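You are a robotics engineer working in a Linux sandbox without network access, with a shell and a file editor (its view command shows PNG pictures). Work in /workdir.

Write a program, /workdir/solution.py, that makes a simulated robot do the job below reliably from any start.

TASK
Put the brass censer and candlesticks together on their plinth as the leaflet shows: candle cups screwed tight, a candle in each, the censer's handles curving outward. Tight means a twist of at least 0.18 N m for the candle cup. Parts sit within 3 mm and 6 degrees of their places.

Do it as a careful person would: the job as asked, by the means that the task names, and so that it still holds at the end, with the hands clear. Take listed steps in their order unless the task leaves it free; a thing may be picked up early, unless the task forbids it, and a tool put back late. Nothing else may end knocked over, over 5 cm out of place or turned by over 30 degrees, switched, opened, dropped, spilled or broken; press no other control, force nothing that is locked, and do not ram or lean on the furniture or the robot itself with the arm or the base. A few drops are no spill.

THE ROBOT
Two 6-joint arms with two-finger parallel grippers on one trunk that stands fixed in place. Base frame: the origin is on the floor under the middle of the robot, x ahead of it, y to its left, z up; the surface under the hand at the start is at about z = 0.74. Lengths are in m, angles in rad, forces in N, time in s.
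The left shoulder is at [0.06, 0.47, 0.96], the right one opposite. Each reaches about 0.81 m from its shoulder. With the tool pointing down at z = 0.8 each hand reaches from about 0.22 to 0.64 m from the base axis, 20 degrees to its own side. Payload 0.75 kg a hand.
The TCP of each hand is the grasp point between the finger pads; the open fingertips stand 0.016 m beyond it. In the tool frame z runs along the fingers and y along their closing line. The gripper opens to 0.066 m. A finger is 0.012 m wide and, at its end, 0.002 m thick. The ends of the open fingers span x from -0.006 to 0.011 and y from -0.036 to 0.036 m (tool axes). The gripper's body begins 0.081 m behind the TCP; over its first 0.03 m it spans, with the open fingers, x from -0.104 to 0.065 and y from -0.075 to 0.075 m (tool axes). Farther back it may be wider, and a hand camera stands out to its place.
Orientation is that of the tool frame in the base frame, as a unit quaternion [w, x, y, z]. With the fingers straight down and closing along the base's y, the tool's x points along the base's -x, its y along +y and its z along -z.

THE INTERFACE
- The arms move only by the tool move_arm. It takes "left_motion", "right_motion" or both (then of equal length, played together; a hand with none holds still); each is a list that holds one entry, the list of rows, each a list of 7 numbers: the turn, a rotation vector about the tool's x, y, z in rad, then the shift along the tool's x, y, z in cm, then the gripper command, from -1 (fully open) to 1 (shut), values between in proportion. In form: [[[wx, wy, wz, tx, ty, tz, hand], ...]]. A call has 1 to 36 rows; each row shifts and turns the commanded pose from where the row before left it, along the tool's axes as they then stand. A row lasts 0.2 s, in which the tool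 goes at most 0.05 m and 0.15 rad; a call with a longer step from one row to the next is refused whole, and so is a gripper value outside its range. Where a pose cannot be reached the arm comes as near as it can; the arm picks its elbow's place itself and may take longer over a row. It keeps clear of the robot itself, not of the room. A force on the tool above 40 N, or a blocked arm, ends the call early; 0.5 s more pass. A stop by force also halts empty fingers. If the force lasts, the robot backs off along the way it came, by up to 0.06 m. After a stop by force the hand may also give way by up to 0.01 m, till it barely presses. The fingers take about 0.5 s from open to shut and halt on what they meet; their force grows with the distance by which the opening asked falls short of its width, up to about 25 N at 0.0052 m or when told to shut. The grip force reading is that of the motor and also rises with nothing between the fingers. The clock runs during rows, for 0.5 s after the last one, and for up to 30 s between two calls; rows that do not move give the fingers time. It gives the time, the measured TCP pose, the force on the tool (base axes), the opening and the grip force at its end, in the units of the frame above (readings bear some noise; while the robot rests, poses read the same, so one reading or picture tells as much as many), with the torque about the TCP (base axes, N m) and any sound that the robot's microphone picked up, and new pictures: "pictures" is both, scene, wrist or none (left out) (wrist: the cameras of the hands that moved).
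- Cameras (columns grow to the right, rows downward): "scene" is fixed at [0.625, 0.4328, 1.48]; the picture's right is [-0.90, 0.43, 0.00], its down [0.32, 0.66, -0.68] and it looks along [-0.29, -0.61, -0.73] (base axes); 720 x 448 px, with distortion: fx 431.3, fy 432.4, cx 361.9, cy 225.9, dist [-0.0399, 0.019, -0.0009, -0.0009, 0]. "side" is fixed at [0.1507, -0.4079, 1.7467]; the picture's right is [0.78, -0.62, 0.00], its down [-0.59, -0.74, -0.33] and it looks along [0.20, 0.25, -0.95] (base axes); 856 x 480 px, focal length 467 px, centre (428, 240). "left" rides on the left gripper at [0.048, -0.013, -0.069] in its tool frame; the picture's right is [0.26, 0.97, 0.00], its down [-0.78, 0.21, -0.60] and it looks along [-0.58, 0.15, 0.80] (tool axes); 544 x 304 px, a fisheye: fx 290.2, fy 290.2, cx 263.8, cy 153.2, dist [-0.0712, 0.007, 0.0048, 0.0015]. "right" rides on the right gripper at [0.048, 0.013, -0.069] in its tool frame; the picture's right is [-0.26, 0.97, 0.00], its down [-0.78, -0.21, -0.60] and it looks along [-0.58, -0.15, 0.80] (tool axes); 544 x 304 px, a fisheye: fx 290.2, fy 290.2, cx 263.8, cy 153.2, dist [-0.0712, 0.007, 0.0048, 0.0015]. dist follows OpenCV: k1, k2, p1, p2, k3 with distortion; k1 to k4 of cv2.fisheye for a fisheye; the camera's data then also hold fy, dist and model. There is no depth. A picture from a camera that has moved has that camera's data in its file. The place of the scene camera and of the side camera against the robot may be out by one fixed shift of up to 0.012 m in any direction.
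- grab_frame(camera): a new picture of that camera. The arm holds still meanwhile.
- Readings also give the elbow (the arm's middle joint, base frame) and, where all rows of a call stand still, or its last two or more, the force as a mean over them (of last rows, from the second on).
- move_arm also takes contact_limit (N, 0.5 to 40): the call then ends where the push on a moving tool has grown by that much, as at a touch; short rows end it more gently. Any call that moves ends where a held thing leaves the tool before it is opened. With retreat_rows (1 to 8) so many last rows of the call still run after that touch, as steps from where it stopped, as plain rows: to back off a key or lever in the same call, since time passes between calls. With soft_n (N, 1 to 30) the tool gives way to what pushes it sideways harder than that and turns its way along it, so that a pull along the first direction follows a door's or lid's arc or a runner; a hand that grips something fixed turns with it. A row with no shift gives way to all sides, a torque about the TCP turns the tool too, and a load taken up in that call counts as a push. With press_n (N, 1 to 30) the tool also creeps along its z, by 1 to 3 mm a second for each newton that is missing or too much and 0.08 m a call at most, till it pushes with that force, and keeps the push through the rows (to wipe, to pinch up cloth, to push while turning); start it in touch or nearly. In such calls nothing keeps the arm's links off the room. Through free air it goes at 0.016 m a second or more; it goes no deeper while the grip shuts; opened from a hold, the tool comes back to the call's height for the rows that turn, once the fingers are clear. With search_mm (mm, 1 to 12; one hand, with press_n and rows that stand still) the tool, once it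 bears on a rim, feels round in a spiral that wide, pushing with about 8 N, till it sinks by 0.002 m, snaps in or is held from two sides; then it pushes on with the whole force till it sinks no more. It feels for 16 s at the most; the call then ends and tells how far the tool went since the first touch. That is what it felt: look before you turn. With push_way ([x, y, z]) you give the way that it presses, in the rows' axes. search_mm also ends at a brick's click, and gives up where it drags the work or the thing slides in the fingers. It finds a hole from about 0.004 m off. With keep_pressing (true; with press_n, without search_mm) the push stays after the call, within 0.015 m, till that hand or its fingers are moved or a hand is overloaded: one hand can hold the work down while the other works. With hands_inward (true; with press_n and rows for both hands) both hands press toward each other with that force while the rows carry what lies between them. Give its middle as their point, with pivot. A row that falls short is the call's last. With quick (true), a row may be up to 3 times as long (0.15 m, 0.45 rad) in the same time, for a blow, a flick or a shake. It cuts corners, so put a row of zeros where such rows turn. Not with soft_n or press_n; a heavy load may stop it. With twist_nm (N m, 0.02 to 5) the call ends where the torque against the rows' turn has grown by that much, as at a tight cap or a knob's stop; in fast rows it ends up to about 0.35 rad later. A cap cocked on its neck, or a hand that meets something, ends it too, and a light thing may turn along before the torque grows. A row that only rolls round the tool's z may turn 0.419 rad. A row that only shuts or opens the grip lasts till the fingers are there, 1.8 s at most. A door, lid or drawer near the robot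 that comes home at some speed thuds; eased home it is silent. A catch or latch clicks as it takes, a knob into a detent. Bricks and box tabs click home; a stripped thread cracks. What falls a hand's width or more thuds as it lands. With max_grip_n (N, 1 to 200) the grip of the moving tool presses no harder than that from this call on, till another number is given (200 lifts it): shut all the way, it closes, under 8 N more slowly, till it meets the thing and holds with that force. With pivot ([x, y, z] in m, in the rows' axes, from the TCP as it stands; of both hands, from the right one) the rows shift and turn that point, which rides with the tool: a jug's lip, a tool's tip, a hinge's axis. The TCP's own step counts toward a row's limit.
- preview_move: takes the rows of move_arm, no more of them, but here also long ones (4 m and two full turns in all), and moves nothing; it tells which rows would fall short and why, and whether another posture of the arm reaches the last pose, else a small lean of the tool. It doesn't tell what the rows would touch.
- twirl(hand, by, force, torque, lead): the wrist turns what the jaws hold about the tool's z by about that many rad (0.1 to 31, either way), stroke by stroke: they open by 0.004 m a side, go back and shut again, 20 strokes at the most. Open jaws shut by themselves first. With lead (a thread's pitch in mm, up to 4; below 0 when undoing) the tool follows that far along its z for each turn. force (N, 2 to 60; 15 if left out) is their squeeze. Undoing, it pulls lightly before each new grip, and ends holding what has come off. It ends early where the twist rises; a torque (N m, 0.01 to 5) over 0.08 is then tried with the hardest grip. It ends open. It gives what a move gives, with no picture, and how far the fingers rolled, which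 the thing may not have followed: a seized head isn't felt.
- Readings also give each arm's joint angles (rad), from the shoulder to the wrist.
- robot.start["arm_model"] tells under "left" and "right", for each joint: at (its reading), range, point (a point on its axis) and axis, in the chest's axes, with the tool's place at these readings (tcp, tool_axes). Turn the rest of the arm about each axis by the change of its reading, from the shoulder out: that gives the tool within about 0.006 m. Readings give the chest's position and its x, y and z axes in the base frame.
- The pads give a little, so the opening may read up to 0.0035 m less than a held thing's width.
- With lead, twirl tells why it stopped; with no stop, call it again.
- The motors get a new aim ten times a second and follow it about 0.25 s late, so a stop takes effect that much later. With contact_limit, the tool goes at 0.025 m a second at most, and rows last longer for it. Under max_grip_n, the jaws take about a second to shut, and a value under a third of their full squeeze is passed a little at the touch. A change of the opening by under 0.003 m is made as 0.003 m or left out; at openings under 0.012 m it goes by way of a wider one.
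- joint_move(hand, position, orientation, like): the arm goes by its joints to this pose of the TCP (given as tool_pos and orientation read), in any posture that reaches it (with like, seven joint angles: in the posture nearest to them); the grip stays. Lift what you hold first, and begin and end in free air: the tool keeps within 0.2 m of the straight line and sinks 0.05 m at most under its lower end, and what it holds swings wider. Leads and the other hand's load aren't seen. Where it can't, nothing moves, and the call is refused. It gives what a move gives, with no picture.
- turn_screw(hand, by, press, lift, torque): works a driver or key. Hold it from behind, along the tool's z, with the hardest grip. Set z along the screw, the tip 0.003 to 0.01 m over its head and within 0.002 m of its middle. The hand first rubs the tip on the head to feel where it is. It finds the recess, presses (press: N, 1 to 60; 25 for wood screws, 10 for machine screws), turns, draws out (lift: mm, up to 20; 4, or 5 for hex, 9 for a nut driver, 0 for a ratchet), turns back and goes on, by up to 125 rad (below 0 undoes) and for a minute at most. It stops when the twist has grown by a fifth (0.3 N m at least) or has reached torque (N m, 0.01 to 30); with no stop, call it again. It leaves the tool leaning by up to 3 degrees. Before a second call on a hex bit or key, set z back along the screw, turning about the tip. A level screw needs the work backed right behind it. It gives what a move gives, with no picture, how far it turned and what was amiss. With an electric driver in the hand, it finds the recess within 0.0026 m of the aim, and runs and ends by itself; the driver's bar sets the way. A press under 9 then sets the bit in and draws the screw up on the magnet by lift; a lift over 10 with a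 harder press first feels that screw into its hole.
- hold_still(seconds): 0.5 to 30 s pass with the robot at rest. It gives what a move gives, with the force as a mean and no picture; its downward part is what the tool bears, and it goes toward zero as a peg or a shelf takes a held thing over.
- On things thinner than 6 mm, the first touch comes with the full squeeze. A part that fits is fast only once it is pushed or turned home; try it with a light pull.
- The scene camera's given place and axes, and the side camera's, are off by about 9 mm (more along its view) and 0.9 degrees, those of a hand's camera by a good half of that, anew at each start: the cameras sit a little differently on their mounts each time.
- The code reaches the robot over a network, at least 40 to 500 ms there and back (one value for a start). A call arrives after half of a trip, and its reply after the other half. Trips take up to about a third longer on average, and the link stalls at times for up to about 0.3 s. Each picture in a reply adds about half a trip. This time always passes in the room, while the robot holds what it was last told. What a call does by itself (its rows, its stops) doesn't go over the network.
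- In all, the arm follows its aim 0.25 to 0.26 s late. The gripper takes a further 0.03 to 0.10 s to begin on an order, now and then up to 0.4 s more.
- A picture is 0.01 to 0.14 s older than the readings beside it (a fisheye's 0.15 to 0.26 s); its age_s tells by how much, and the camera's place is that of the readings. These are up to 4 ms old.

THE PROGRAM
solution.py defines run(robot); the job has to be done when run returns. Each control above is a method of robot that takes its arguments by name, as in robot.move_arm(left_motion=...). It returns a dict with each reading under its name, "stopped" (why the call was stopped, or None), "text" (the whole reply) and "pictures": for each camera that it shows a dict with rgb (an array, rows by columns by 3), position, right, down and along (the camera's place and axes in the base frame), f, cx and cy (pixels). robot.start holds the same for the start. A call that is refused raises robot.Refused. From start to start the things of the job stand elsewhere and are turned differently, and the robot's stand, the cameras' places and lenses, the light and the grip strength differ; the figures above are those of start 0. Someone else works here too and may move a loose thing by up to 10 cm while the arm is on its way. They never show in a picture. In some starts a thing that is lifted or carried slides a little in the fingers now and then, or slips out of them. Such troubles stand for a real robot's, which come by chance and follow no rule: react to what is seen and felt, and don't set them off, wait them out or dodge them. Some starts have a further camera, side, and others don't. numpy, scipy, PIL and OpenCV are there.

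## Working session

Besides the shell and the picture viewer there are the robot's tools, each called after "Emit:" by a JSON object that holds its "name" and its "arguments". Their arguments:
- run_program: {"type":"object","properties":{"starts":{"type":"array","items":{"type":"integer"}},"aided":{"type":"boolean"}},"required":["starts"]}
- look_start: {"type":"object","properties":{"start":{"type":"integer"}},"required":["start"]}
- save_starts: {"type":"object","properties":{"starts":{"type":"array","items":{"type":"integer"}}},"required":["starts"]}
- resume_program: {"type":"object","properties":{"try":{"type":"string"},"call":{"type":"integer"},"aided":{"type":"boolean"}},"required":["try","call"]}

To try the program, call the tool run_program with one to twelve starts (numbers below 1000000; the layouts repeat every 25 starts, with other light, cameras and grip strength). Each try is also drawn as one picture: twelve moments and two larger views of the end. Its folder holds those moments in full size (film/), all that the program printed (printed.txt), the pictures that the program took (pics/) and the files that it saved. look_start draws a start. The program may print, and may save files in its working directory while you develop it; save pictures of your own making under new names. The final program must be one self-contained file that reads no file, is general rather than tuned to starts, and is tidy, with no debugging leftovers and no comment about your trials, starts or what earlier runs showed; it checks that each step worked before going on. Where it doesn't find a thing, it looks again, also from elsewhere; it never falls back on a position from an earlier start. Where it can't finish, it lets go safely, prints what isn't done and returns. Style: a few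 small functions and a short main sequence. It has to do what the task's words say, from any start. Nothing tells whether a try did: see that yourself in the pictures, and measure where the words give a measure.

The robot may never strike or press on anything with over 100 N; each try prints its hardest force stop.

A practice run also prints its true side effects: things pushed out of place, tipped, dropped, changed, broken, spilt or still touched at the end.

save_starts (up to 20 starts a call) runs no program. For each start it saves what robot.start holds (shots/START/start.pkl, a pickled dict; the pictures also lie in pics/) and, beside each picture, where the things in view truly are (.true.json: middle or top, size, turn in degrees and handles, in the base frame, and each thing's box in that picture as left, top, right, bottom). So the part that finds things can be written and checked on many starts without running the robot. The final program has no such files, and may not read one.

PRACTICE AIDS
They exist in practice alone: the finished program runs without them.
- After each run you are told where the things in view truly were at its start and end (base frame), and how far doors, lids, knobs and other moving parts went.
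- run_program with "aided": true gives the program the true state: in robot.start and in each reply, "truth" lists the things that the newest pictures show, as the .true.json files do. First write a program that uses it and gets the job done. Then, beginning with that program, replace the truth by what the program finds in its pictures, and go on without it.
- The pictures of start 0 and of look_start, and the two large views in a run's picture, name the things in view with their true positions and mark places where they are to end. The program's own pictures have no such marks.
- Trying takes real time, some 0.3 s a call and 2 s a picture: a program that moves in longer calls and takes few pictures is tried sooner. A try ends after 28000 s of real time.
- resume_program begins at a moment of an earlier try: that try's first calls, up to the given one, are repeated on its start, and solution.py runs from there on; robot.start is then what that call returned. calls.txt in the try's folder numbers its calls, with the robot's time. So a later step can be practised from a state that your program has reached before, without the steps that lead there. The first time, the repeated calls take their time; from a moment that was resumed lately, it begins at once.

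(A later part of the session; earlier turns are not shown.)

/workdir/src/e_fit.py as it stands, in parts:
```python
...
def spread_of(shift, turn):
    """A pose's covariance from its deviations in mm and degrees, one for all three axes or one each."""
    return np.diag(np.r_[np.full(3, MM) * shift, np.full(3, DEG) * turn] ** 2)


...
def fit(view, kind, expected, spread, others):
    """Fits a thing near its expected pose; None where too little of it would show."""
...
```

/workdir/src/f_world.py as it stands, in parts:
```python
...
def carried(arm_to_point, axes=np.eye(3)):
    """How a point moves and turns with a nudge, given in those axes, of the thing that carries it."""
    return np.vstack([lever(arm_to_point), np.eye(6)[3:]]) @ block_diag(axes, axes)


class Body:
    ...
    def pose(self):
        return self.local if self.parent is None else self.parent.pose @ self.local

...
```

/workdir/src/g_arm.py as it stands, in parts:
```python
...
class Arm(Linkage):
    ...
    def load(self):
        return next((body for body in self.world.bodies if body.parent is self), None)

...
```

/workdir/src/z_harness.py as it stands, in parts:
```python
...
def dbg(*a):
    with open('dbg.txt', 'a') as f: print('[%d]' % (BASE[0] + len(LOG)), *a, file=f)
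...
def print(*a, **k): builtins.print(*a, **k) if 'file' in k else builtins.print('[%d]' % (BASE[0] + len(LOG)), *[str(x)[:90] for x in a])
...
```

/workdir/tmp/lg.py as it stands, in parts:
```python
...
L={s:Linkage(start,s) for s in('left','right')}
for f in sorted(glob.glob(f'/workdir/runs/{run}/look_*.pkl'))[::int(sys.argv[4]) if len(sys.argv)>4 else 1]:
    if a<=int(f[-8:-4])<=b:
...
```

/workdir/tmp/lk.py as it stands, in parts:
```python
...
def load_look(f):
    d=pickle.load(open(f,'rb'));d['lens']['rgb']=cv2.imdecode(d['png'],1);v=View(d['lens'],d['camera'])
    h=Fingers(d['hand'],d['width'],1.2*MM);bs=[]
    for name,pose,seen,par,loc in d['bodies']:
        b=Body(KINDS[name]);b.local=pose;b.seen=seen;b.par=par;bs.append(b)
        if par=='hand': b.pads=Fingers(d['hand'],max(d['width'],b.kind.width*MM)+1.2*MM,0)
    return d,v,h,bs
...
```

```bash
cd /workdir; cat src/j_search.py src/k_handle.py src/l_screw.py
```

```text
# ---------------------------------------------------------------- searching

@dataclass
class Ground:
    """A part of the table with the kinds that stand there and the places (x, y, bearing) to look at it from."""
    side: str
    kinds: tuple
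    area: tuple
    lookouts: tuple


MIDDLE = Ground('right', (PLINTH,), ((0.17, 0.72), (-0.45, 0)),
                ((0.36, -0.2, 0), (0.44, -0.2, 80), (0.48, -0.22, -10), (0.42, -0.25, -80)))
DARK_TRAY = Ground('right', CENSER_PARTS, ((0.17, 0.72), (-0.78, -0.35)),
                   ((0.40, -0.53, -90), (0.42, -0.56, 90), (0.45, -0.56, 0), (0.32, -0.56, 170)))
RED_TRAY = Ground('left', CANDLESTICK_PARTS, ((0.17, 0.72), (-0.12, 0.36)),
                  ((0.40, -0.06, -70), (0.37, 0.1, 0), (0.44, 0.1, -90), (0.51, 0.11, -10), (0.43, 0.13, 70)))
GROUNDS = (MIDDLE, DARK_TRAY, RED_TRAY)


def ground_round(place, kind):
    """The ground within a hand's length of a place."""
    x, y = place[:2]
    side, ahead = ('left', -40) if y > -0.06 else ('right', 30 if y > -0.4 else 0)
    return Ground(side, (kind,), ((x - 0.14, x + 0.14), (y - 0.14, y + 0.14)),
                  [(x, y, ahead + turn) for turn in (0, 70, -70)])


def park(arm):
    y = 0.3 if arm.side == 'left' else -0.42
    if length(arm.place - [0.313, y, TABLE + 0.23]) > 0.03:
        look_at(arm, 0.40, y, 0)


def tune(arm):
    """Learns where an arm's camera sits, and leaves the arm parked."""
    arm.anchor()
    pictures = []
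    for bearing in (50, -50, 0):
        look_at(arm, 0.40, 0.2 if arm.side == 'left' else -0.35, bearing * DEG)
        pictures.append(arm.picture())
    arm.mount, share = fit_mount(arm.mount, arm.width, pictures)
    dbg('tuned', arm.side, arm.bias * 1000, share)
    arm.tuned = True
    park(arm)


def search(arm, ground, kinds, rounds=3):
    """Looks over a ground, from ever new places, until all of the kinds are found and seen twice."""
    world, draws = arm.world, np.random.default_rng(len(arm.world.slots))
    for scatter in np.arange(rounds)[:, None] * [0.02, 0.03, 25]:
        for x, y, bearing in ground.lookouts + draws.normal(size=(len(ground.lookouts), 3)) * scatter:
            look_at(arm, x, y, bearing * DEG)
            discover(arm, arm.look(), kinds, ground.area)
            if not missing(world, kinds) and all(b.sightings > 1 for b in world.bodies if b.kind in kinds):
                return


def inspect_rack(arm, rack):
    """Looks along a rack from close by to note what stands in it."""
    kind = RACKED[rack.kind]
    for turn in sorted((90, -90, 60, -120), key=lambda turn: -np.cos(heading(rack.pose) + turn * DEG))[:3]:
        if missing(arm.world, [kind]):
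            look_at(arm, *rack.place[:2], heading(rack.pose) + turn * DEG, 0.15)
            view = arm.look(rack)
            for side in (-30, 30) if rack.seen else ():
                recognise(arm, view, kind, rack, frame(np.array([0, side, 2.5]) * MM))
    if rack.misses > 1:
        arm.world.forget(rack)


def bare_places(arm):
    """Places between the arms round which the pictures show only flat table or tray, and known things."""
    world, cell = arm.world, 0.004
    grid = np.stack(np.meshgrid(np.arange(0.15, 0.56, cell), np.arange(-0.2, 0.2, cell), [TABLE + 0.002]), -1)[:, :, 0]
    points, shown, rough = grid.reshape(-1, 3), False, False
    for x, y, bearing in ((0.33, 0.0, -90), (0.36, -0.02, -20), (0.30, 0.0, -150)):
        look_at(arm, x, y, bearing * DEG)
        view = arm.look()
        slope = length(np.concatenate([cv2.blur(s, (3, 3)) for s in view.slopes], -1)) / (view.colour.sum(-1) + 60)
        odd = np.uint8((slope > 0.022) | (cv2.blur(view.matter['wood'] + view.matter['cloth'], (7, 7)) < 0.5))
        for body in world.bodies:
            cv2.fillConvexPoly(odd, hull := cv2.convexHull(np.int32(view.project(body.dots))), 0)
            cv2.polylines(odd, [hull], True, 0, 13)
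        clear = view.shows(points) & ~arm.fingers(4 * MM).hides(view.eye, points) & (length(points - view.eye) < 0.45)
        odd = view.sample(cv2.dilate(odd, np.ones((3, 3))), view.project(grid)).ravel() > 0
        shown, rough = shown | clear, rough | clear & odd
    room = cv2.distanceTransform(np.pad(np.uint8(shown & ~rough).reshape(grid.shape[:2]), 1), cv2.DIST_L2, 5)
    np.savez('bare.npz', shown=shown.reshape(grid.shape[:2]), rough=rough.reshape(grid.shape[:2]), room=room)  # dbg
    return grid[(room[1:-1, 1:-1] * cell > 0.042) & (grid[..., 0] > Room(world).dots[:, 0].min() - 0.01)]


# ---------------------------------------------------------------- picking and placing

def fingertip(kind):
    """The point of the hand that is to meet a part's pinch; for a cup it lies on the wrist's axis."""
    return np.array([0 if kind.thread else 2.5, 0, 8]) * MM


def grasp_of(kind, turn, pitch):
    """The hand's pose in a part's frame."""
    return downward(kind.pinch, turn, pitch) @ frame(-fingertip(kind))


def opening_for(kind):
    return min(WIDEST, (kind.width + 16) * MM)


def strain(arm, room, pose, kind):
    """How badly a hand pose suits for taking or leaving a part; under 1 is good, over 10 will not do."""
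    joints, miss = arm.solve(pose)
    if miss > 1 * MM:
        return 20 + miss / MM
    miss = arm.solve(raised(pose, (kind.entry + 15) * MM), joints)[1]
    clearance = min(room.clearance(raised(pose, lift), hand_boxes(opening_for(kind))) for lift in (0, 0.02))
    return (3 * miss / MM + 12 * np.exp(-clearance / (3 * MM)) + 4 * max(0, 0.7 - joints[2])
            + 0.03 * joints[5] ** 2 + 0.1 * abs(joints[3]))


def turned(pose, period):
    """The pose turned about its z by each multiple of the period, or finely all round."""
    return [pose @ frame(turn=UP * turn) for turn in np.arange(0, 2 * np.pi - 0.1, period or 15 * DEG)]


def plan(arm, part, goals, across=None):
    """The grasp, and the one of the part's goal poses, that serve best, with their strain.

    At the goal the camera should look square to the direction across, where one is given.
    """
    room, kind, rated, best = Room(arm.world, part), part.kind, {}, (None, None, np.inf)

    def rate(pose, across=None):
        key = tuple(np.round(pose[:3].ravel(), 3))
        if key not in rated:
            rated[key] = strain(arm, room, pose, kind)
        return rated[key] + (0 if across is None else (pose[:3, 0] @ across) ** 2)

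    for pitch in np.array([0, 7, 14, 21, 30, 40]) * DEG:
        for turn, blind in (kind.flats or dict.fromkeys(range(0, 360, 15), 0)).items():
            for grasp in [grasp_of(kind, turn * DEG, p) for p in ({pitch, -pitch} if kind.flats else [pitch])]:
                if (first := rate(part.pose @ grasp) + 6 * pitch + blind) < best[2]:
                    best = min([best] + [(grasp, goal, first + rate(goal @ grasp, across)) for goal in goals],
                               key=lambda option: option[2])
        if best[2] < 6 * pitch + 1.5:
            break
    dbg('plan', arm.side, kind.name, 'pitch %.0f strain %.1f' % ((np.pi - lean(best[0])) / DEG, best[2]))
    return best


def gripped(part, hand):
    """A part's pose once the closing fingers have centred and squared it."""
    local, kind = inverse(hand) @ part.pose, part.kind
    axes = local[:3, :3]
    axes = frame(turn=np.cross(axes[:, 2], unit(axes[:, 2] * [1, 0, 1])))[:3, :3] @ axes
    if kind.flats:
        normal = axes[:, np.argmax(abs(axes[1]))]
        axes = frame(turn=np.cross(normal, [0, np.sign(normal[1]), 0]))[:3, :3] @ axes
    return hand @ frame(apply(local, kind.pinch) * [1, 0, 1] - axes @ kind.pinch, axes)


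def line_up(arm, tip, spot, tolerance):
    """Turns the waist and the wrist till the shoulder alone would bring a point of the hand onto the spot."""
    push = np.zeros(6)
    for _ in range(7):
        joints, point = arm.joints, apply(arm.pose, tip)
        moves = (lever(point - arm.place) @ arm.hand_at(joints)[1]) * [1, 1, 0, 0, 1, 0]
        step = np.linalg.lstsq(moves, spot - point)[0] * [1, 0, 1, 1, 1, 1]
        misses = abs(step) * length(moves.T)
        dbg('  line', (step * length(moves.T))[[0, 4]] * 1000)
        if length(misses) < tolerance:
            break
        push = np.where(misses > tolerance / 2, step + push * (push * step > 0), 0)
        arm.follow([joints + push], free=False)
        push = np.where(abs(arm.joints - joints) < 0.001, np.clip(push, -0.004, 0.004), 0)


def headroom(part):
    """How far a part stands above its pinch."""
    return part.dots[:, 2].max() - apply(part.pose, part.kind.pinch)[2]


def approach(arm, part, grasp):
    """Brings the open fingers down round a part, looking at it on the way."""
    above, arm.opening = headroom(part) + 0.012, opening_for(part.kind)
    travel(arm, arm.solve(raised(part.pose @ grasp, above + 0.04), stiff=0.1)[0])
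    for allowed, height in ((0, above + 0.012), (1, above / 2), (1, 0.001)):
        arm.look(part)
        if not part.seen and (part.misses > allowed or not allowed):
            arm.world.forget(part)
            raise Trouble(f'the {part.kind.name} is not where it was')
        arm.glide(raised(part.pose @ grasp, height), 0.3)


def seize(arm, part):
    """Centres the open fingers on a part and shuts them."""
    kind = part.kind
    arm.look()
    line_up(arm, fingertip(kind), apply(part.pose, kind.pinch), 0.8 * MM)
    dbg('pick off', (apply(arm.pose, fingertip(kind)) - apply(part.pose, kind.pinch)) * 1000)
    arm.relax()
    arm.set_opening(0, max_grip_n=12 if kind is CANDLE else 200)
    dbg('closed', round(arm.width / MM, 1), arm.reply[arm.side + '_finger_force'])
    if not arm.holds(kind):
        arm.world.forget(part)
        raise Trouble(f'the {kind.name} is not between the fingers')


def pick(arm, part, grasp):
    """Takes a part and lifts it clear."""
    approach(arm, part, grasp)
    seize(arm, part)
    part.origin = part.parent, part.local
    arm.world.put(part, arm, gripped(part, arm.pose), spread_of((0.7, 0.5, 0.4), (0.5, 0.5, 1)))
    before = part.local  # dbg
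    arm.look()
    arm.glide(raised(arm.pose, 0.035), 0.3)
    arm.look()
    dbg('in hand', part.seen, gap(part.local, before) * U, round(arm.width / MM, 1))


def lower(arm, target, entry):
    """Lets the part in the hand down till it bears on something lightly; tells how high above its target."""
    part, stalls, axis = arm.load, 0, None
    while (height := part.place[2] - target[2, 3]) > -0.006 and stalls < 2:
        depth = 0.004 + 0.0015 * stalls
        if height > entry - 0.003 or height < 0.004:
            arm.dip(depth)
        else:
            axis = frame(part.place, target[:3, :3]) if axis is None else axis
            arm.glide(raised(axis, part.place[2] - depth - axis[2, 3]) @ inverse(part.local), 0.2, free=False)
        stalls = stalls + 1 if height - (part.place[2] - target[2, 3]) < 0.001 else 0
        dbg('  down', gap(part.pose, target) * U, ((arm.aim - arm.joints - arm.lag(arm.joints, arm.slack)) * 1000).round())
    arm.relax()
    arm.world.loosen(part, arm.play(spread_of((0.2, 0.1, 0.2), (0.1, 0.5, 0.2))))
    return height


def insert(arm, parent, seat):
    """Brings the part in the hand onto its seat, a pose on the parent, trying again a little aside where it catches."""
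    part = arm.load
    entry = part.kind.entry * MM if parent else 0.005

    def target(height=0.0):
        return raised(parent.pose @ seat if parent else seat, height)

    def hand(height):
        return target(height) @ inverse(part.local)

    back = frame(unit(hand(0)[:3, 0] * [1, 1, 0]) * -0.015)
    travel(arm, arm.solve(back @ hand(entry + 0.04), stiff=0.1)[0])
    for height in (0.022, 0.012):
        arm.look(parent)
        if parent and not (parent.seen or parent.root.seen):
            raise Trouble(f'the {parent.kind.name} is not where it was')
        arm.glide(hand(entry + height), 0.3)
    for attempt in range(14):
        aside = frame(turn=UP * 2.4 * attempt)[:3, 0] * 0.5 * MM * np.sqrt(max(0, attempt - 1))
        arm.look()
        arm.glide(frame(aside) @ hand(entry + 0.005), 0.3)
        if parent:
            arm.look()
            line_up(arm, part.local[:3, 3], target(entry)[:3, 3] + aside, 0.5 * MM)
        height = lower(arm, target(), entry if parent else -np.inf)
        arm.look()
        dbg('lowered', part.kind.name, attempt, gap(part.pose, target()) * U)
        if not parent or height < 0.003:
            return
        arm.glide(hand(entry + 0.012), 0.3, free=False)
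        arm.world.loosen(parent, spread_of((0.2, 0.2, 0), (0, 0, 0.1)))
    raise Trouble(f'the {part.kind.name} does not go in')


def release(arm, part, parent):
    """Lets go of a part, draws the hand off upward and looks whether the part has stayed."""
    world = arm.world
    world.put(part, parent, part.pose, spread_of(0.7, 1))
    arm.set_opening(opening_for(part.kind))
    arm.look()
    for step in ((0, 0, headroom(part) + 0.035), unit(arm.pose[:3, 0] * [1, 1, 0]) * -0.02 + UP * 0.015):
        arm.glide(frame(step) @ arm.pose, 0.4)
        arm.look()
        if part.seen:
            return
    if part.seen is False:
        world.forget(part)
        raise Trouble(f'the {part.kind.name} has not stayed where it was put')


def set_down(arm, parent, pose):
    """Leaves the part in the hand in its rack or on the table."""
    part = arm.load
    insert(arm, parent, pose)
    release(arm, part, parent)
    arm.world.put(part, parent, frame(part.place, UP * heading(part.pose)), spread_of(0.7, (0.2, 0.2, 1)))


# ---------------------------------------------------------------- screwing

TIGHT = 0.18            # N m
WRIST_FRICTION = 0.06   # N m


def arc(arm, cup, way):
    """The joint path on which the hand goes on round a cup's axis, clockwise (1) or back (-1), as far as is free."""
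    room, boxes, path = Room(arm.world, cup), hand_boxes(opening_for(CUP)), [arm.joints]
    for angle in way * np.arange(0.1, 2.95, 0.1):
        if lean(arm.pose) > np.pi - 4 * DEG:
            pose = arm.hand_at(arm.joints + np.eye(6)[5] * angle)[0]
        else:
            pose = frame(cup.place, -UP * angle) @ frame(-cup.place) @ arm.pose
        joints, miss = arm.solve(pose, path[-1])
        if miss > 0.3 * MM or room.clearance(pose, boxes) < 2 * MM:
            break
        path.append(joints)
    return path[1:] if len(path) > 2 else []


def firm(arm):
    """Turns the wrist on in small steps; tells whether the twist of a tight cup was met."""
    for _ in range(20):
        arm.aim = arm.aim + np.eye(6)[5] * 0.008
        arm.send([arm.chain(arm.aim)[0]] * 3)
        dbg('  firm', round(arm.twist, 3), round(arm.joints[5], 3), round(arm.width / MM, 1))
        if arm.twist > TIGHT + WRIST_FRICTION + 0.04:
            break
    return arm.twist > TIGHT + WRIST_FRICTION


def regrip(arm, cup):
    """Opens the fingers, goes back round the cup and takes it anew."""
    arm.relax()
    arm.set_opening(opening_for(CUP))
    arm.world.loosen(cup, spread_of((0.2, 0.2, 1), 0.2))
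    while path := arc(arm, cup, -1):
        arm.follow(path)
    sunk = apply(cup.pose, CUP.pinch)[2] - apply(arm.pose, fingertip(CUP))[2]
    if abs(sunk) > 2.5 * MM:
        arm.glide(raised(arm.pose, sunk), 0.3)
    seize(arm, cup)


def tighten(arm, cup, foot):
    """Screws down the cup between the fingers, stroke by stroke, till it is tight."""
    arm.world.put(cup, foot, cup.pose, spread_of(0.5, 0.5))
    turns, caught = 0, False
    for _ in range(30):
        arm.dip(0.004)
        if caught and firm(arm):
            return arm.relax()
        caught = False
        while not caught and (path := arc(arm, cup, 1)):
            caught = not arm.follow(path, free=False, twist_nm=0.12) or arm.twist > 0.15
            turns += len(path) * 0.1 / (2 * np.pi)
            dbg('stroke %.1f turns' % turns, caught, round(arm.twist, 2), round(arm.width / MM, 1), arm.joints, cup.local[:3, 3] * 1000)
        if turns > 9:
            break
        regrip(arm, cup)
    raise Trouble('the candle cup does not get tight')
```

```bash
cd /workdir; cat src/m_job.py src/z_harness.py; cat tmp/d.sh tmp/sum.py tmp/lk.py tmp/dev.py; ls runs; ls runs/019_start3 | head -30; df -h /workdir
```

```text
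# ---------------------------------------------------------------- the job

def lies_at(part, goals):
    """Whether a part is at one of these poses, or screwed down from there."""
    off = min((gap(part.pose, goal) for goal in goals), key=lambda off: length(off[3:]))
    off[2] -= np.clip(off[2], -part.kind.thread * MM, 0)
    return length(off[:3]) < 4 * MM and length(off[3:]) < 12 * DEG


class Job:
    def __init__(self, robot):
        self.world = World()
        self.left, self.right = self.arms = [Arm(robot, self.world, side) for side in ('left', 'right')]
        self.fitted, self.bare = [], None

    def take_turn(self, side):
        """Parks the other arm and gives the one of this side."""
        park(self.left if side == 'right' else self.right)
        return getattr(self, side)

    def free_hands(self):
        """Puts back what a hand still holds, and opens fingers that are shut."""
        for arm in self.arms:
            if arm.load:
                set_down(arm, *arm.load.origin)
            elif arm.opening == 0:
                arm.set_opening(min(WIDEST, max(arm.width + 0.016, 0.04)))

    def survey(self):
        """Finds the plinth, all parts, and room to pass a part from hand to hand."""
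        for arm in self.arms:
            if not arm.tuned:
                tune(arm)
        for plinth in self.world.of_kind(PLINTH):
            self.world.forget(plinth)
        for ground in GROUNDS:
            if missing(self.world, ground.kinds):
                search(self.take_turn(ground.side), ground, ground.kinds)
            for rack in [body for body in self.world.bodies if body.kind in RACKED and body.kind in ground.kinds]:
                inspect_rack(self.take_turn(ground.side), rack)
        if self.bare is None:
            self.bare = bare_places(self.take_turn('left'))
        if missing(self.world, [PLINTH]):
            raise Trouble('cannot find the plinth')

    def free_seats(self, kind):
        """The bearers, and the poses on them, that still lack a part of this kind."""
        seat = frame(np.array([kind.seat[0], 0, kind.seat[1]]) * MM)
        seats = [(bearer, frame(turn=UP * turn) @ seat) for bearer in self.world.of_kind(PLINTH) + self.fitted
                 if bearer.kind is kind.bearer for turn in ((0, np.pi) if kind.seat[0] else (0,))]
        return [(bearer, seat) for bearer, seat in seats
                if all(length(part.place - apply(bearer.pose, seat[:3, 3])) > 0.02
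                       for part in self.fitted if part.kind is kind)]

    def find(self, kind, bearer, seat):
        """Looks for a missing part: on its seat, in its rack, round where it was last, then everywhere."""
        world, last = self.world, self.world.lost.get(kind)
        if last is not None and length((last - apply(bearer.pose, seat[:3, 3]))[:2]) < 0.03:
            recognise(self.right, self.view_of(last, 0), kind, bearer, seat)
        racks = [rack for rack in RACKED if RACKED[rack] is kind]
        grounds = sorted(GROUNDS, key=lambda ground: not {kind, *racks} & set(ground.kinds))
        for ground in ([] if last is None else [ground_round(last, kind)]) + grounds:
            for rack in [body for body in world.bodies if body.kind in racks]:
                if missing(world, [kind]):
                    inspect_rack(self.take_turn(grounds[0].side), rack)
            if missing(world, [kind]):
                search(self.take_turn(ground.side), ground, missing(world, racks) or [kind], 1 + (ground is grounds[0]))
        if missing(world, [kind]):
            raise Trouble(f'cannot find the {kind.name}')

    def view_of(self, place, turn):
        """The right hand looks at a place over the plinth from close by."""
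        arm = self.take_turn('right')
        bearing = np.arctan2(*(place - arm.shoulder)[1::-1]) + turn
        look_at(arm, *place[:2], bearing, 0.11, place[2])
        return arm.look()

    def spot_for(self, part):
        """A bare place on the table, away from other things, that both hands reach well."""
        room = KDTree(Room(self.world, part).dots[:, :2]).query(self.bare[:, :2])[0]
        stretch = np.max([length(self.bare - arm.shoulder) for arm in self.arms], 0)
        return self.bare[np.argmin(stretch + 3 * np.maximum(0.06 - room, 0))]

    def fetch(self, part, goals, across):
        """The right hand takes a part, which the left passes over if need be; tells the goal that it suits."""
        grasp, goal, cost = plan(self.right, part, goals, across)
        spot = self.spot_for(part)
        far = length(part.place - self.right.shoulder) > length(spot - self.right.shoulder) + 0.03
        if far and part.place[1] > -0.15 and (cost > 3 or lean(grasp) < np.pi - 0.1):
            grasp, goal, _ = plan(self.left, part, turned(frame(spot, UP * heading(part.pose)), 0))
            pick(self.take_turn('left'), part, grasp)
            set_down(self.left, None, goal)
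            grasp, goal, cost = plan(self.right, part, goals, across)
        if cost > 20:
            raise Trouble(f'cannot reach the {part.kind.name} or its place')
        pick(self.take_turn('right'), part, grasp)
        return goal

    def fit_one(self, kind, bearer, seat):
        """Brings a loose part of the kind to its seat."""
        world, arm = self.world, self.right
        if missing(world, [kind]):
            self.find(kind, bearer, seat)
        for body in world.bodies:
            if body.parent is None:
                world.loosen(body, spread_of((1, 1, 0), (0, 0, 0.4)))
        goals = turned(bearer.pose @ seat, kind.period)
        part = min((part for part in world.of_kind(kind) if part not in self.fitted),
                   key=lambda part: (not lies_at(part, goals), length(part.place - arm.shoulder)))
        if not lies_at(part, goals):
            around = [inverse(bearer.pose) @ goal for goal in goals]
            goal = self.fetch(part, goals, bearer.pose[:3, 0] if bearer.kind is PLINTH else None)
            insert(arm, bearer, next(pose for pose, other in zip(around, goals) if other is goal))
        elif kind.thread:
            approach(self.take_turn('right'), part, plan(arm, part, [part.pose])[0])
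            seize(arm, part)
        if kind.thread:
            tighten(arm, part, bearer)
        if arm.opening == 0:
            release(arm, part, bearer)
        dbg('left', kind.name, part.seen, gap(part.pose, bearer.pose @ seat)[:3] * 1000, round(lean(part.pose) / DEG, 1))
        if not lies_at(part, turned(bearer.pose @ seat, kind.period)):
            raise Trouble(f'the {kind.name} does not sit in its place')
        place = [*part.place[:2], apply(bearer.pose, seat[:3, 3])[2] - kind.thread * MM]
        world.put(part, bearer, frame(place, UP * heading(part.pose)), spread_of(0.7, (0.2, 0.2, 1)))
        self.fitted.append(part)

    def check(self):
        """Looks whether the topmost parts are still in place, as they can be only if all is sound below."""
        for part in [part for part in self.fitted if part.kind in (HANDLE, FINIAL, CANDLE)]:
            if not any(self.view_of(part.place, turn * DEG) and part.seen for turn in (0, 50, -50)):
                self.fitted.remove(part)
                self.world.forget(part)
                raise Trouble(f'the {part.kind.name} is no longer in its place')

    def work(self):
        """Does what is still to be done."""
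        self.free_hands()
        if not self.fitted:
            self.survey()
        for kind in ORDER:
            while seats := self.free_seats(kind):
                save_state(kind.name, self)  # dbg
                self.fit_one(kind, *seats[0])
        self.check()

    def leave(self):
        """Lets go of all and takes the hands away."""
        for arm in self.arms:
            if arm.load:
                set_down(arm, None, frame(self.spot_for(arm.load), UP * heading(arm.load.pose)))
        self.free_hands()
        for arm in self.arms:
            park(arm)


def succeeds(step, robot):
    try:
        step()
    except (Trouble, robot.Refused) as trouble:
        print(trouble)
        dbg('TROUBLE', trouble)
        return False
    return True


def run(robot):
    job, failures = Job(robot), []
    while not (done := succeeds(job.work, robot)) and failures.count(len(job.fitted)) < 3:
        failures.append(len(job.fitted))
    any(succeeds(job.leave, robot) for _ in range(3))
    if not done:
        lacking = [kind.name for kind in ORDER if sum(part.kind is kind for part in job.fitted) < 1 + (kind in PAIRS)]
        print('Not done:', ', '.join(lacking) or 'the last check')
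import pickle, time, os, io, traceback
np.set_printoptions(suppress=True, linewidth=220, precision=2)
U = np.array([1e3, 1e3, 1e3, 57.3, 57.3, 57.3])
LOG, LOOKS, BASE = [], [0], [0]
def dbg(*a):
    with open('dbg.txt', 'a') as f: print('[%d]' % (BASE[0] + len(LOG)), *a, file=f)
def short(b): return b.kind.name.split()[-1][:4]
import builtins
def print(*a, **k): builtins.print(*a, **k) if 'file' in k else builtins.print('[%d]' % (BASE[0] + len(LOG)), *[str(x)[:90] for x in a])
class Spy:
    def __init__(s, robot): s.robot, s.start, s.Refused = robot, robot.start, robot.Refused
    def __getattr__(s, name):
        def call(**kw):
            r = getattr(s.robot, name)(**kw)
            LOG.append((name, kw, {k: v for k, v in r.items() if k != 'pictures'}))
            if r.get('stopped'): dbg('STOP', name, r['stopped'])
            if 'sound' in r and r['sound']: dbg('SOUND', r['sound'])
            return r
        return call
_study = World.study
def study(self, arm, view):
    before = arm.camera; n = BASE[0] + len(LOG)
    _study(self, arm, view)
    held = arm.load
    dbg('look', arm.side[0], (gap(arm.camera, before) * U).round(1), ' '.join('%s%s%d/%d' % (short(b), '+' if b.seen else '!', b.found.met * 100, b.found.border * 100) for b in self.bodies if b.seen is False or b.seen and (b.parent is not None or length(b.place - arm.place) < .09)))
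    ids = {b: i for i, b in enumerate(self.bodies)}
    pickle.dump(dict(n=n, side=arm.side, png=cv2.imencode('.png', view.lens['rgb'])[1], lens={k: v for k, v in view.lens.items() if k != 'rgb'}, camera=arm.camera, before=before, hand=arm.pose, width=arm.width,
        joints=arm.joints, slack=arm.slack, aim=arm.aim, errors=arm.errors, read=arm.read,
        bodies=[(b.kind.name, b.pose, b.seen, 'hand' if b.parent is arm else ids.get(b.parent), b.local) for b in self.bodies]), open('look_%04d.pkl' % n, 'wb'))
World.study = study
def _names(): return {id(v): k for k, v in globals().items() if isinstance(v, (Kind, type))}
def save_state(tag, state):
    names = _names(); names[id(state.left.robot)] = 'robot'
    class P(pickle.Pickler):
        def persistent_id(s, o): return names.get(id(o))
    for a in state.arms: a.reply = {k: v for k, v in a.reply.items() if k != 'pictures'}
    P(open('state_%04d.pkl' % (BASE[0] + len(LOG)), 'wb')).dump(state); dbg('state saved', tag)
def load_state(data, robot):
    class Q(pickle.Unpickler):
        def persistent_load(s, k): return robot if k == 'robot' else globals()[k]
    return Q(io.BytesIO(data)).load()
def run(robot):
    t = time.time()
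    try: main(Spy(robot))
    except Exception: dbg(traceback.format_exc()); builtins.print(traceback.format_exc()[-400:])
    pickle.dump(({k: v for k, v in robot.start.items()}, LOG), open('log.pkl', 'wb')); print('real %.0f s, cpu %.0f s, calls %d' % (time.time() - t, time.process_time(), len(LOG)))
RESUME = None
def resumed(robot):
    if RESUME is None: return Job(robot)
    BASE[0] = RESUME[1]
    return load_state(open('/workdir/runs/%s/state_%04d.pkl' % RESUME, 'rb').read(), robot)
#!/bin/bash
# d.sh run(_start) from to [exclude regex]
awk -v a=${2:-0} -v b=${3:-99999} '{n=$1; gsub(/[\[\]]/,"",n); if (n+0>=a && n+0<=b || $1 !~ /^\[/) print}' /workdir/runs/$1/dbg.txt | grep -v "match\|travel h" | grep -v "${4:-XXXX}" | sed -E 's/ +/ /g; s/\[ /[/g; s/([0-9]\.[0-9])[0-9]+/\1/g' | cut -c1-130
import sys,re,glob
for f in sorted(glob.glob(f'/workdir/runs/{sys.argv[1]}*/dbg.txt')):
    out=[];att=''
    for l in open(f):
        n=l.split()[0] if l.split() else ''
        if m:=re.search(r'lowered (.*?) (\d+) \[',l): att=m[2]
        elif m:=re.search(r'\] left (.*?) (True|False|None)',l): out.append(m[1].split()[-1][:4]+att+('' if m[2]=='True' else '?'))
        elif 'MOVED' in l: out.append('~'+re.search(r'MOVED (.*?) \[',l)[1].split()[-1][:4]+n)
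        elif 'TROUBLE' in l: out.append('!'+n)
        elif 'SOUND' in l: out.append('SOUND'+n)
    print(f.split('/')[-2],' '.join(out))
# python tmp/lk.py run n1 n2 ... [-z] [-raw]: overlays of looks
from dev import *
KINDS={k.name:k for k in list(globals().values()) if isinstance(k,Kind)}
def load_look(f):
    d=pickle.load(open(f,'rb'));d['lens']['rgb']=cv2.imdecode(d['png'],1);v=View(d['lens'],d['camera'])
    h=Fingers(d['hand'],d['width'],1.2*MM);bs=[]
    for name,pose,seen,par,loc in d['bodies']:
        b=Body(KINDS[name]);b.local=pose;b.seen=seen;b.par=par;bs.append(b)
        if par=='hand': b.pads=Fingers(d['hand'],max(d['width'],b.kind.width*MM)+1.2*MM,0)
    return d,v,h,bs
if __name__=='__main__':
    run=sorted(glob.glob(f'/workdir/runs/{sys.argv[1]}*'))[0];ims=[];z='-z' in sys.argv
    for n in sys.argv[2:]:
        if n[0]=='-': continue
        d,v,h,bs=load_look(f'{run}/look_{int(n):04d}.pkl')
        sc=2.4 if z else 1.2
        for things in ([[]] if '-raw' in sys.argv else [[],[h]+bs] if '-both' in sys.argv else [[h]+bs]):
            im=overlay(v,things,sc,n)
            if z: im=np.ascontiguousarray(im[0:430,int(165*sc):int(165*sc)+500]);cv2.putText(im,n,(3,14),0,.5,(0,255,255))
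            ims.append(im)
    mont(ims,min(len(ims),3 if z else 2))
import sys,pickle,json,glob,time; sys.path.insert(0,'/workdir/tmp')
from util import *
for f in sorted(glob.glob('/workdir/src/[a-y]_*.py')): exec(compile(open(f).read(),f,'exec'))
np.set_printoptions(suppress=True,linewidth=220,precision=2)
from lay import truth
U=np.array([1e3,1e3,1e3,57.3,57.3,57.3])
def overlay(view,things,sc=2,label='',gam=.7):
    im=bgr(view.lens,label,sc,gam)
    for b in things:
        if not isinstance(b,Body): continue
        try: t=Trace(view,b.kind,b.pose,[getattr(b,'pads',o) if isinstance(o,Fingers) else o for o in things if o is not b])
        except Exception as e: continue
        col={True:(0,255,0),False:(0,0,255),None:(255,0,255)}[b.seen]
        for q,r in zip((t.pixels+.5)*sc-.5,t.rim): cv2.circle(im,(int(round(q[0])),int(round(q[1]))),1 if sc>1.7 else 0,col if r else (255,160,0),-1)
    return im
VERB=[0]
def dbg(*a):
    if VERB[0]: print('   ',*a)
003_start0
004_start25
005_start25
006_start2
009_start10
010_start1
010_start12
010_start7
011_start0
012_start0
013_start0
014_start0
015_start0
016_start0
017_start0
018_start0
019_start1
019_start10
019_start17
019_start3
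bare.npz
calls.txt
dbg.txt
film
film.png
log.pkl
look_0028.pkl
look_0031.pkl
look_0035.pkl
look_0039.pkl
look_0042.pkl
look_0045.pkl
look_0051.pkl
look_0054.pkl
look_0057.pkl
look_0060.pkl
look_0063.pkl
look_0066.pkl
look_0070.pkl
look_0073.pkl
look_0076.pkl
look_0081.pkl
look_0083.pkl
look_0085.pkl
look_0087.pkl
look_0090.pkl
look_0092.pkl
look_0096.pkl
look_0098.pkl
look_0100.pkl
Filesystem      Size  Used Avail Use% Mounted on
/dev/vda        252G  3.0G   79G   4% /
```

```bash
cd /workdir; python tmp/sum.py 019; for s in 1 3 10 17; do echo == $s; cat runs/019_start$s/printed.txt | cut -c1-150; done; tail -3 runs/019_start10/calls.txt | cut -c1-200; du -sh runs/019_start3
```

```text
019_start1 pede0 bowl0 hand0 hand0 ~lid[298] lid0 fini0? foot0 foot0 stem1 stem0 pan0 ![742] pan4 ![1033] cup0? cup0? ~cand[1286] ~cand[1333] ~cand[1380] ![1396] ![1426] ![1459] ![1491]
019_start10 pede1 bowl0 hand0 hand0 lid0 fini0? foot0 foot1 ~stem[595] stem1 stem3 pan2 pan0 cup0? ![1219] ![1259] ![1296] ![1334]
019_start17 pede0 ![137] ~bowl[166] bowl0 hand0 ![244] ~hand[269] ~hand[271] ![277] ~hand[302] ~hand[304] ![306] ![330]
019_start3 ~pede[92] ~pede[96] pede0 bowl0 hand0 hand1 ~lid[293] ![512] lid0 fini0? foot0 foot2 stem0 ~stem[933] stem1 pan0 ![1136] ~pan[1166] ![1188] pan0 ![1258] ![1404] ![1413] ![1420]
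== 1
[742] the drip pan is not where it was
[1033] the right arm was stopped in row 14 (right hand): the held thing left the tool; the comman
[1396] the candle has not stayed where it was put
[1426] the candle is not where it was
[1459] the candle is not where it was
[1491] the candle is not where it was
[1494] Not done: candle
[1494] real 3295 s, cpu 94 s, calls 1494
== 3
[512] the lid does not go in
[1136] the drip pan is not where it was
[1188] the drip pan has left the fingers
[1258] the candlestick foot is not where it was
[1404] the candle cup is not between the fingers
[1413] the candle cup is not where it was
[1420] the candle cup is not where it was
[1423] Not done: candle cup, candle
[1423] real 2676 s, cpu 99 s, calls 1423
== 10
[1219] the candlestick foot is not where it was
[1259] the candlestick foot is not where it was
[1296] the candlestick foot is not where it was
[1334] the candlestick foot is not where it was
[1355] Not done: candle cup, candle
[1355] real 2589 s, cpu 97 s, calls 1355
== 17
[137] the bowl has left the fingers
[244] the handle has left the fingers
[277] the handle is not between the fingers
[306] the handle is not where it was
[330] the handle is not where it was
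[333] Not done: handle, lid, finial, candlestick foot, stem, drip pan, candle cup, candle
[333] real 547 s, cpu 29 s, calls 333
1353 2332.9 s move_arm
1354 2337.1 s move_arm
1355 2338.4 s move_arm
200M	runs/019_start3
```

View /workdir/start0/pics/000_side.png

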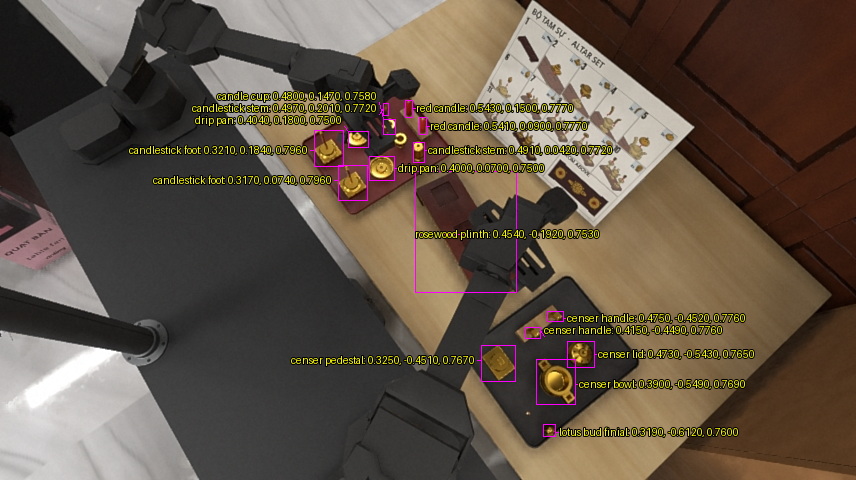

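```bash
cd /workdir; tmp/d.sh 019_start17 120 333 "line\|down" | cut -c1-150 | head -90; echo; tmp/d.sh 019_start1 1015 1075 "line\|down" | head -40
```

```text
[120] look r [0. 0.2 -0.1 -0.1 0. -0. ] plin+80/96 pede+73/66
[122] look r [0.1 0.2 0.1 -0. 0. 0. ] pede+70/76
[122] left pedestal True [0.6 -0.8 -1.5] 0.5
[122] state saved bowl
[122] plan right bowl pitch 0 strain 0.0
[125] look r [0.4 -1.3 -0.1 0.2 0.1 0.2] 
[127] look r [0.4 0.4 -0.3 0. 0.1 0. ] bowl+72/83
[129] look r [-0.2 0.1 0.3 -0.1 -0. -0. ] bowl+71/85
[131] look r [-0. -0.1 0.1 -0. -0.1 -0. ] lid!50/93 bowl+70/90
[133] pick off [0.3 0.7 -0.0]
[135] closed 51.8 32.8
[136] look r [0. 0.1 -0. -0. -0. 0. ] lid!49/90 bowl+69/87
[137] STOP move_arm stopped in row 8 (right hand): the held thing left the tool; the commanded pose is now the measured one
[137] TROUBLE the bowl has left the fingers
[138] state saved bowl
[143] look r [-0.4 1.2 -0.1 -0.2 0.1 -0.4] 
[146] look r [-0.3 0.7 0.9 -0.1 -0.1 -0. ] hand+73/93 hand+70/92
[146] plan right bowl pitch 0 strain 0.0
[149] look r [-0.3 -1.8 -0.1 0.3 0. 0.5] 
[151] look r [-0.3 0.1 0.7 -0. -0.1 -0.1] bowl+70/82
[153] look r [0.1 -0.2 -0.1 -0. 0.1 0. ] bowl+71/86
[155] look r [-0.1 -0.2 -0.2 0.1 0. 0. ] bowl+71/87
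[155] pick off [0.1 0.2 0.8]
[157] closed 51.8 33.1
[158] look r [-0. 0.1 -0. -0. -0. 0. ] lid!54/88 bowl+67/82
[160] look r [-0.2 0.2 0.2 -0.1 -0. 0. ] bowl+71/88
[160] in hand True [-0.0 -0.0 0.0 -0.1 -0.0 0.3] 51.8
[164] look r [-0.8 2. -0.7 -0.3 -0.2 -0.1] pede+70/72 hand+82/98 bowl+69/86
[166] MOVED bowl [-0.8 -0.1 -6.2 -0.0 0.8 0. ] 96
[166] look r [-0.1 0.5 0.1 -0.1 0.1 -0.1] pede+72/66 hand+82/98 bowl+65/79
[168] look r [0.4 -0.3 -0.1 0.1 0.1 0.1] pede+74/72 hand+82/99 bowl+69/86
[170] look r [0.2 0.1 -0.2 -0.1 -0.1 0. ] pede+77/95 hand+80/97 bowl+66/83
[182] look r [-0.2 0.1 0.3 0.1 0. -0. ] pede+76/88 bowl+64/75
[182] lowered bowl 0 [-1.6 0.2 0.2 0.2 -0.7 -0.2 ]
[184] look r [-0. 0.2 0.2 -0. 0. 0.1] pede+74/86 bowl+71/92
[186] look r [0. 0.6 -0.4 -0.1 -0. -0. ] hand+82/96 bowl+72/92
[186] left bowl True [-1.0 0.5 -0.3] 0.3
[186] state saved handle
[186] plan right handle pitch 0 strain 1.3
[189] look r [0.1 0.7 -0.6 -0.2 0.2 0.1] lid!44/94 hand+76/88 hand+83/93
[191] look r [-0.2 0.3 -0.2 -0.2 -0. 0. ] hand+74/89 hand+82/97
[193] look r [-0.1 -0. 0. -0. -0. 0. ] rack+81/88 hand+78/98 hand+79/98
[195] look r [0.2 0. 0.2 0.1 -0. 0. ] rack+80/86 hand+77/100 hand+72/93
[195] pick off [0.3 0.3 1.6]
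[197] closed 11.0 33.1
[198] look r [0. -0.2 0.1 0.1 0. -0. ] rack+82/87 hand+78/99 hand+76/86
[200] look r [-0. 0.2 -0. -0. -0. -0. ] hand+74/93 hand+75/88
[200] in hand True [0.4 0.5 0.1 -0.8 0.6 0.8] 11.0
[204] look r [0.4 0.6 0.1 -0. 0.1 -0.1] hand+73/92 bowl+80/93
[206] look r [-0.2 0. -0. -0.1 -0. -0. ] hand+73/87 bowl+76/96
[208] look r [0.4 -0.2 0.4 0. 0.1 -0. ] hand+74/97 bowl+75/95
[210] look r [-0. 0. 0.1 -0. 0.1 -0.1] hand+71/90 bowl+78/96
[221] look r [-0. -0.5 -0. 0.1 0. -0.1] hand+68/86 bowl+72/97
[221] lowered handle 0 [-1.0 -0.0 -1.1 -0.4 0.7 -0.7]
[223] look r [0.3 0.2 0.1 -0. 0. 0. ] hand+69/91 bowl+69/96
[225] look r [0.3 0.2 -0.8 0. -0.1 0.2] hand+77/88 bowl+76/97
[225] left handle True [-0.9 -0.5 -1.1] 3.6
[225] state saved handle
[225] plan right handle pitch 0 strain 0.8
[228] look r [-0.2 -0.1 -0.7 0. 0. 0. ] hand+78/95
[230] look r [0.2 0.4 0.1 -0.1 0. 0. ] hand+78/96
[232] look r [-0.2 0.2 0.5 0. -0. -0. ] rack+81/91 hand+78/99
[234] look r [0.3 0.1 -0.2 0. -0.1 -0. ] rack+80/92 hand+75/98
[238] pick off [-1.3 -0.1 -1.3]
[240] closed 11.2 32.9
[241] look r [0.2 -0.1 0.1 -0. -0. 0. ] rack+81/93 hand+74/68
[243] look r [-0. 0.1 0.1 0. -0. 0. ] rack+81/91 hand+71/63
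[243] in hand True [-0.0 1. 0.0 -1.1 -0.6 0.1] 11.0
[244] STOP move_arm stopped in row 5 (right hand): the held thing left the tool; the commanded pose is now the measured one
[244] TROUBLE the handle has left the fingers
[245] state saved handle
[249] look r [-1.7 -0.5 -0.4 0.1 -0.5 -0.1] pede+71/60 bowl+61/82
[249] recognise handle [0.0 0.0]
[249] recognise handle [0.0 0.0]
[252] look r [0.4 0.3 1.1 -0. 0.2 0. ] 
[252] recognise handle [0.0 0.0]
[252] recognise handle [0.0 0. ]
[256] look r [0.5 -0.8 0.4 0.2 -0.3 0. ] 
[256] recognise handle [0.0 0.1]
[256] recognise handle [0.0 0. ]
[260] look r [0.1 0.3 -0.3 -0.1 -0.1 0.2] bowl+71/62
[263] look r [-0.5 0.9 -0. -0.1 -0.2 -0. ] 
[266] look r [-0.4 0.4 0.7 -0.1 -0.1 -0. ] hand!41/32
[266] forget handle
[266] plan right handle pitch 0 strain 0.9
[269] MOVED handle [1.9 3.3 -3.0 2.0 1.3 20.3 ] 136
[269] look r [-1.6 0.8 1.8 0.2 -0.6 0. ] 
[271] MOVED handle [-3.5 -5.7 -5.9 0.5 1.2 5.7] 28
[271] look r [0.3 0.8 1.3 -0.2 -0.4 0.1] 
[273] look r [0.3 0.5 -0.3 -0.1 -0. 0. ] lid+77/89 rack+80/90 hand!50/54

[1015] firm 0.0 -2.8 25.0
[1016] firm 0.0 -2.8 25.0
[1017] firm 0.1 -2.8 25.0
[1018] firm -0.0 -2.8 25.0
[1019] firm 0.1 -2.8 25.0
[1020] firm 0.1 -2.8 25.0
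[1021] firm 0.1 -2.8 24.6
[1022] firm 0.1 -2.8 24.6
[1023] firm 0.1 -2.8 24.6
[1024] firm 0.1 -2.8 24.6
[1025] firm 0.1 -2.8 24.6
[1026] firm 0.1 -2.8 24.6
[1027] firm 0.1 -2.8 24.6
[1028] firm 0.1 -2.8 24.6
[1029] firm 0.1 -2.7 24.6
[1030] firm 0.1 -2.7 24.6
[1031] firm 0.1 -2.7 24.6
[1032] firm 0.2 -2.7 24.6
[1033] STOP move_arm stopped in row 14 (right hand): the held thing left the tool; the commanded pose is now the measured one
[1033] TROUBLE the right arm was stopped in row 14 (right hand): the held thing left the tool; the commanded pose is now the measu
[1034] state saved candle cup
[1034] plan right candle cup pitch 0 strain 1.3
[1039] look r [0.2 -0.1 -0.3 -0. 0. 0. ] lid+74/71 bowl+77/97 fini+74/91 cup+72/76 pan+81/98 foot+76/79 pan+80/99
[1041] look r [0.2 0.1 0.4 -0.1 0.1 -0.1] lid+71/56 bowl+80/90 fini+74/95 hand+73/86 cup+70/84 pan+80/98 foot+74/74 foot+84/95 pan
[1043] look r [-0.2 -0. -0. 0. -0. 0. ] lid!62/13 bowl+77/80 fini+72/74 cup+72/93 pan+79/98 foot+83/93
[1045] look r [0. 0.1 -0. 0. 0. -0. ] lid!57/0 bowl+75/68 fini!44/11 cup+71/98 pan+77/83 foot+82/96
[1052] pick off [-2.8 1.8 -2.8]
[1054] closed 25.0 32.7
[1056] STOP move_arm stopped in row 5 (right hand): the torque grew by the amount asked; the commanded pose is now the measured on
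[1056] stroke 0.4 turns True -0.1 25.0 [0.8 0.2 1.8 -0.0 0.9 0.2] [0.2 0.0 94.5]
[1061] look r [-0.4 -0.2 0.2 0.1 -0.1 0.1] lid!64/8 cup+75/95 pan+78/98 foot+77/73
[1068] pick off [-1.2 2.5 1.0]
[1070] closed 25.4 32.8
[1072] firm -0.0 -2.9 25.4
[1073] firm 0.0 -2.9 25.4
[1074] firm 0.2 -2.9 25.4
[1075] firm 0.2 -2.9 25.4
```

```bash
cd /workdir; cat > tmp/heard.py <<'E'
import pickle,sys,glob,numpy as np
for d in sorted(glob.glob(f'/workdir/runs/{sys.argv[1]}*')):
    try: st,L=pickle.load(open(d+'/log.pkl','rb'))
    except Exception as e: print(d,e); continue
    print(d)
    for i,(n,kw,r) in enumerate(L):
        if r.get('heard') or r.get('stopped') and 'torque' not in r['stopped']:
            s='left' if 'left_motion' in kw else 'right'
            p=L[i-1][2]
            print('  ',i+1,n,s,r.get('heard'),'|',str(r.get('stopped'))[:110],np.round(p.get(s+'_tool_pos',[0]),3),np.round(r[s+'_tool_pos'],3),r[s+'_gripper_width'],len(kw.get(s+'_motion',[[]])[0]))
E
python tmp/heard.py 01
```

```text
/workdir/runs/010_start1
/workdir/runs/010_start12
/workdir/runs/010_start7
/workdir/runs/011_start0
/workdir/runs/012_start0
/workdir/runs/013_start0
/workdir/runs/014_start0
   234 move_arm right None | stopped in row 7 (right hand): the held thing left the tool; the commanded pose is now the measured one [ 0.476 -0.446  0.798] [ 0.476 -0.446  0.833] 0.0 8
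/workdir/runs/015_start0
/workdir/runs/016_start0
   16 move_arm right None | stopped in row 1 (right hand): the held thing left the tool; the commanded pose is now the measured one [ 0.475 -0.45   0.834] [ 0.476 -0.45   0.835] 0.0 1
/workdir/runs/017_start0
   1 twirl right None | the grip shut on nothing [ 0.475 -0.084  0.904] [ 0.475 -0.084  0.904] 0.0 0
/workdir/runs/018_start0
   175 move_arm right None | stopped in row 3 (right hand): the held thing left the tool; the commanded pose is now the measured one [ 0.471 -0.078  0.891] [ 0.471 -0.078  0.895] 0.0 3
/workdir/runs/019_start1
   1033 move_arm right None | stopped in row 14 (right hand): the held thing left the tool; the commanded pose is now the measured one [ 0.347 -0.166  0.886] [ 0.347 -0.164  0.889] 0.0 36
   1391 move_arm right thud | None [ 0.348 -0.171  0.928] [ 0.348 -0.17   0.928] 0.032 4
/workdir/runs/019_start10
/workdir/runs/019_start17
   137 move_arm right None | stopped in row 8 (right hand): the held thing left the tool; the commanded pose is now the measured one [ 0.399 -0.588  0.8  ] [ 0.398 -0.587  0.835] 0.0 8
   244 move_arm right None | stopped in row 5 (right hand): the held thing left the tool; the commanded pose is now the measured one [ 0.484 -0.454  0.828] [ 0.486 -0.453  0.887] 0.0 8
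/workdir/runs/019_start3
```

```bash
cd /workdir; cat > tmp/mv.py <<'E'
import re
from lk import *
for run in sorted(glob.glob(f'/workdir/runs/{sys.argv[1]}*')):
    looks=sorted(int(f[-8:-4]) for f in glob.glob(run+'/look_*.pkl'))
    for l in open(run+'/dbg.txt'):
        if 'MOVED' not in l: continue
        n=int(l.split()[0][1:-1]); prev=looks[looks.index(n)-1]
        d,v,h,bs=load_look(f'{run}/look_{n:04d}.pkl'); d0=pickle.load(open(f'{run}/look_{prev:04d}.pkl','rb'))
        held=[b for b in bs if b.par=='hand']; h0=[b for b in d0['bodies'] if b[3]=='hand']
        s=re.sub(r' +',' ',re.sub(r'(\d\.\d)\d+',r'\1',l.strip()))
        if not held or not h0: print(run[-7:],s,'(not held)'); continue
        b=held[0]; pose=d['hand']@h0[0][4]
        sw=carried(-pose[:3,:3]@b.kind.pinch)@block_diag(d['hand'][:3,:3],d['hand'][:3,:3])
        tight=spread_of(0.3,0.4); wide=tight+sw@spread_of((2.5,.2,4),(.3,5,.3))@sw.T
        oth=[b.pads]+[o for o in bs if o is not b]
        ft,fw=fit(v,b.kind,pose,tight,oth),fit(v,b.kind,pose,wide,oth)
        print(run[-7:],s,'| tight %.2f/%.2f wide %.2f/%.2f'%(ft.met,ft.border,fw.met,fw.border) if ft and fw else None)
E
cd tmp; python mv.py 019; python lk.py 019_start17 164 166 168 -z -both
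```

```text
_start1 [298] MOVED lid [-0.0 -0.4 0.9 -3.9 3.7 0.2] 59 | tight 0.65/0.65 wide 0.71/0.92
_start1 [1286] MOVED candle [ 1.8 -1.8 6.5 -2.0 -1.9 -0.0] 36 (not held)
_start1 [1333] MOVED candle [ 3.2 1.9 -2.6 1.3 -2.1 -0.1] 43 | tight 0.68/0.40 wide 0.66/0.64
_start1 [1380] MOVED candle [-0.5 -0.7 -5.6 -0.1 0.0 0. ] 73 | tight 0.56/0.57 wide 0.61/0.53
start10 [595] MOVED stem [-1.1 -0.7 -0.2 -2.2 3.8 -0.1] 53 | tight 0.58/0.66 wide 0.64/0.69
start17 [166] MOVED bowl [-0.8 -0.1 -6.2 -0.0 0.8 0. ] 96 | tight 0.38/0.34 wide 0.65/0.80
start17 [269] MOVED handle [ 1.9 3.3 -3.0 2.0 1.3 20.3 ] 136 (not held)
start17 [271] MOVED handle [-3.5 -5.7 -5.9 0.5 1.2 5.7] 28 (not held)
start17 [302] MOVED handle [ 4.7 7.0 2.2 0.6 0.3 11.7] 54 (not held)
start17 [304] MOVED handle [-4.2 -8.5 -3.9 0.6 1.2 14.4] 186 (not held)
_start3 [92] MOVED pedestal [ 2.2 0.2 0.7 0.3 -4.0 0.2] 68 | tight 0.73/0.68 wide 0.73/0.78
_start3 [96] MOVED pedestal [-2.2 -0.2 -0.9 -0.4 4.3 -0.2] 69 | tight 0.74/0.48 wide 0.74/0.77
_start3 [293] MOVED lid [-1.4 -1.0 1.3 -4.1 5.8 -0.6] 151 | tight 0.73/0.82 wide 0.73/0.87
_start3 [933] MOVED stem [ 0.2 0.2 3.3 2.0 -4.6 0.1] 43 (not held)
_start3 [1166] MOVED drip pan [ 5.3 9.0 -0.5 -0.5 -0.2 0.2] 79 (not held)
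```

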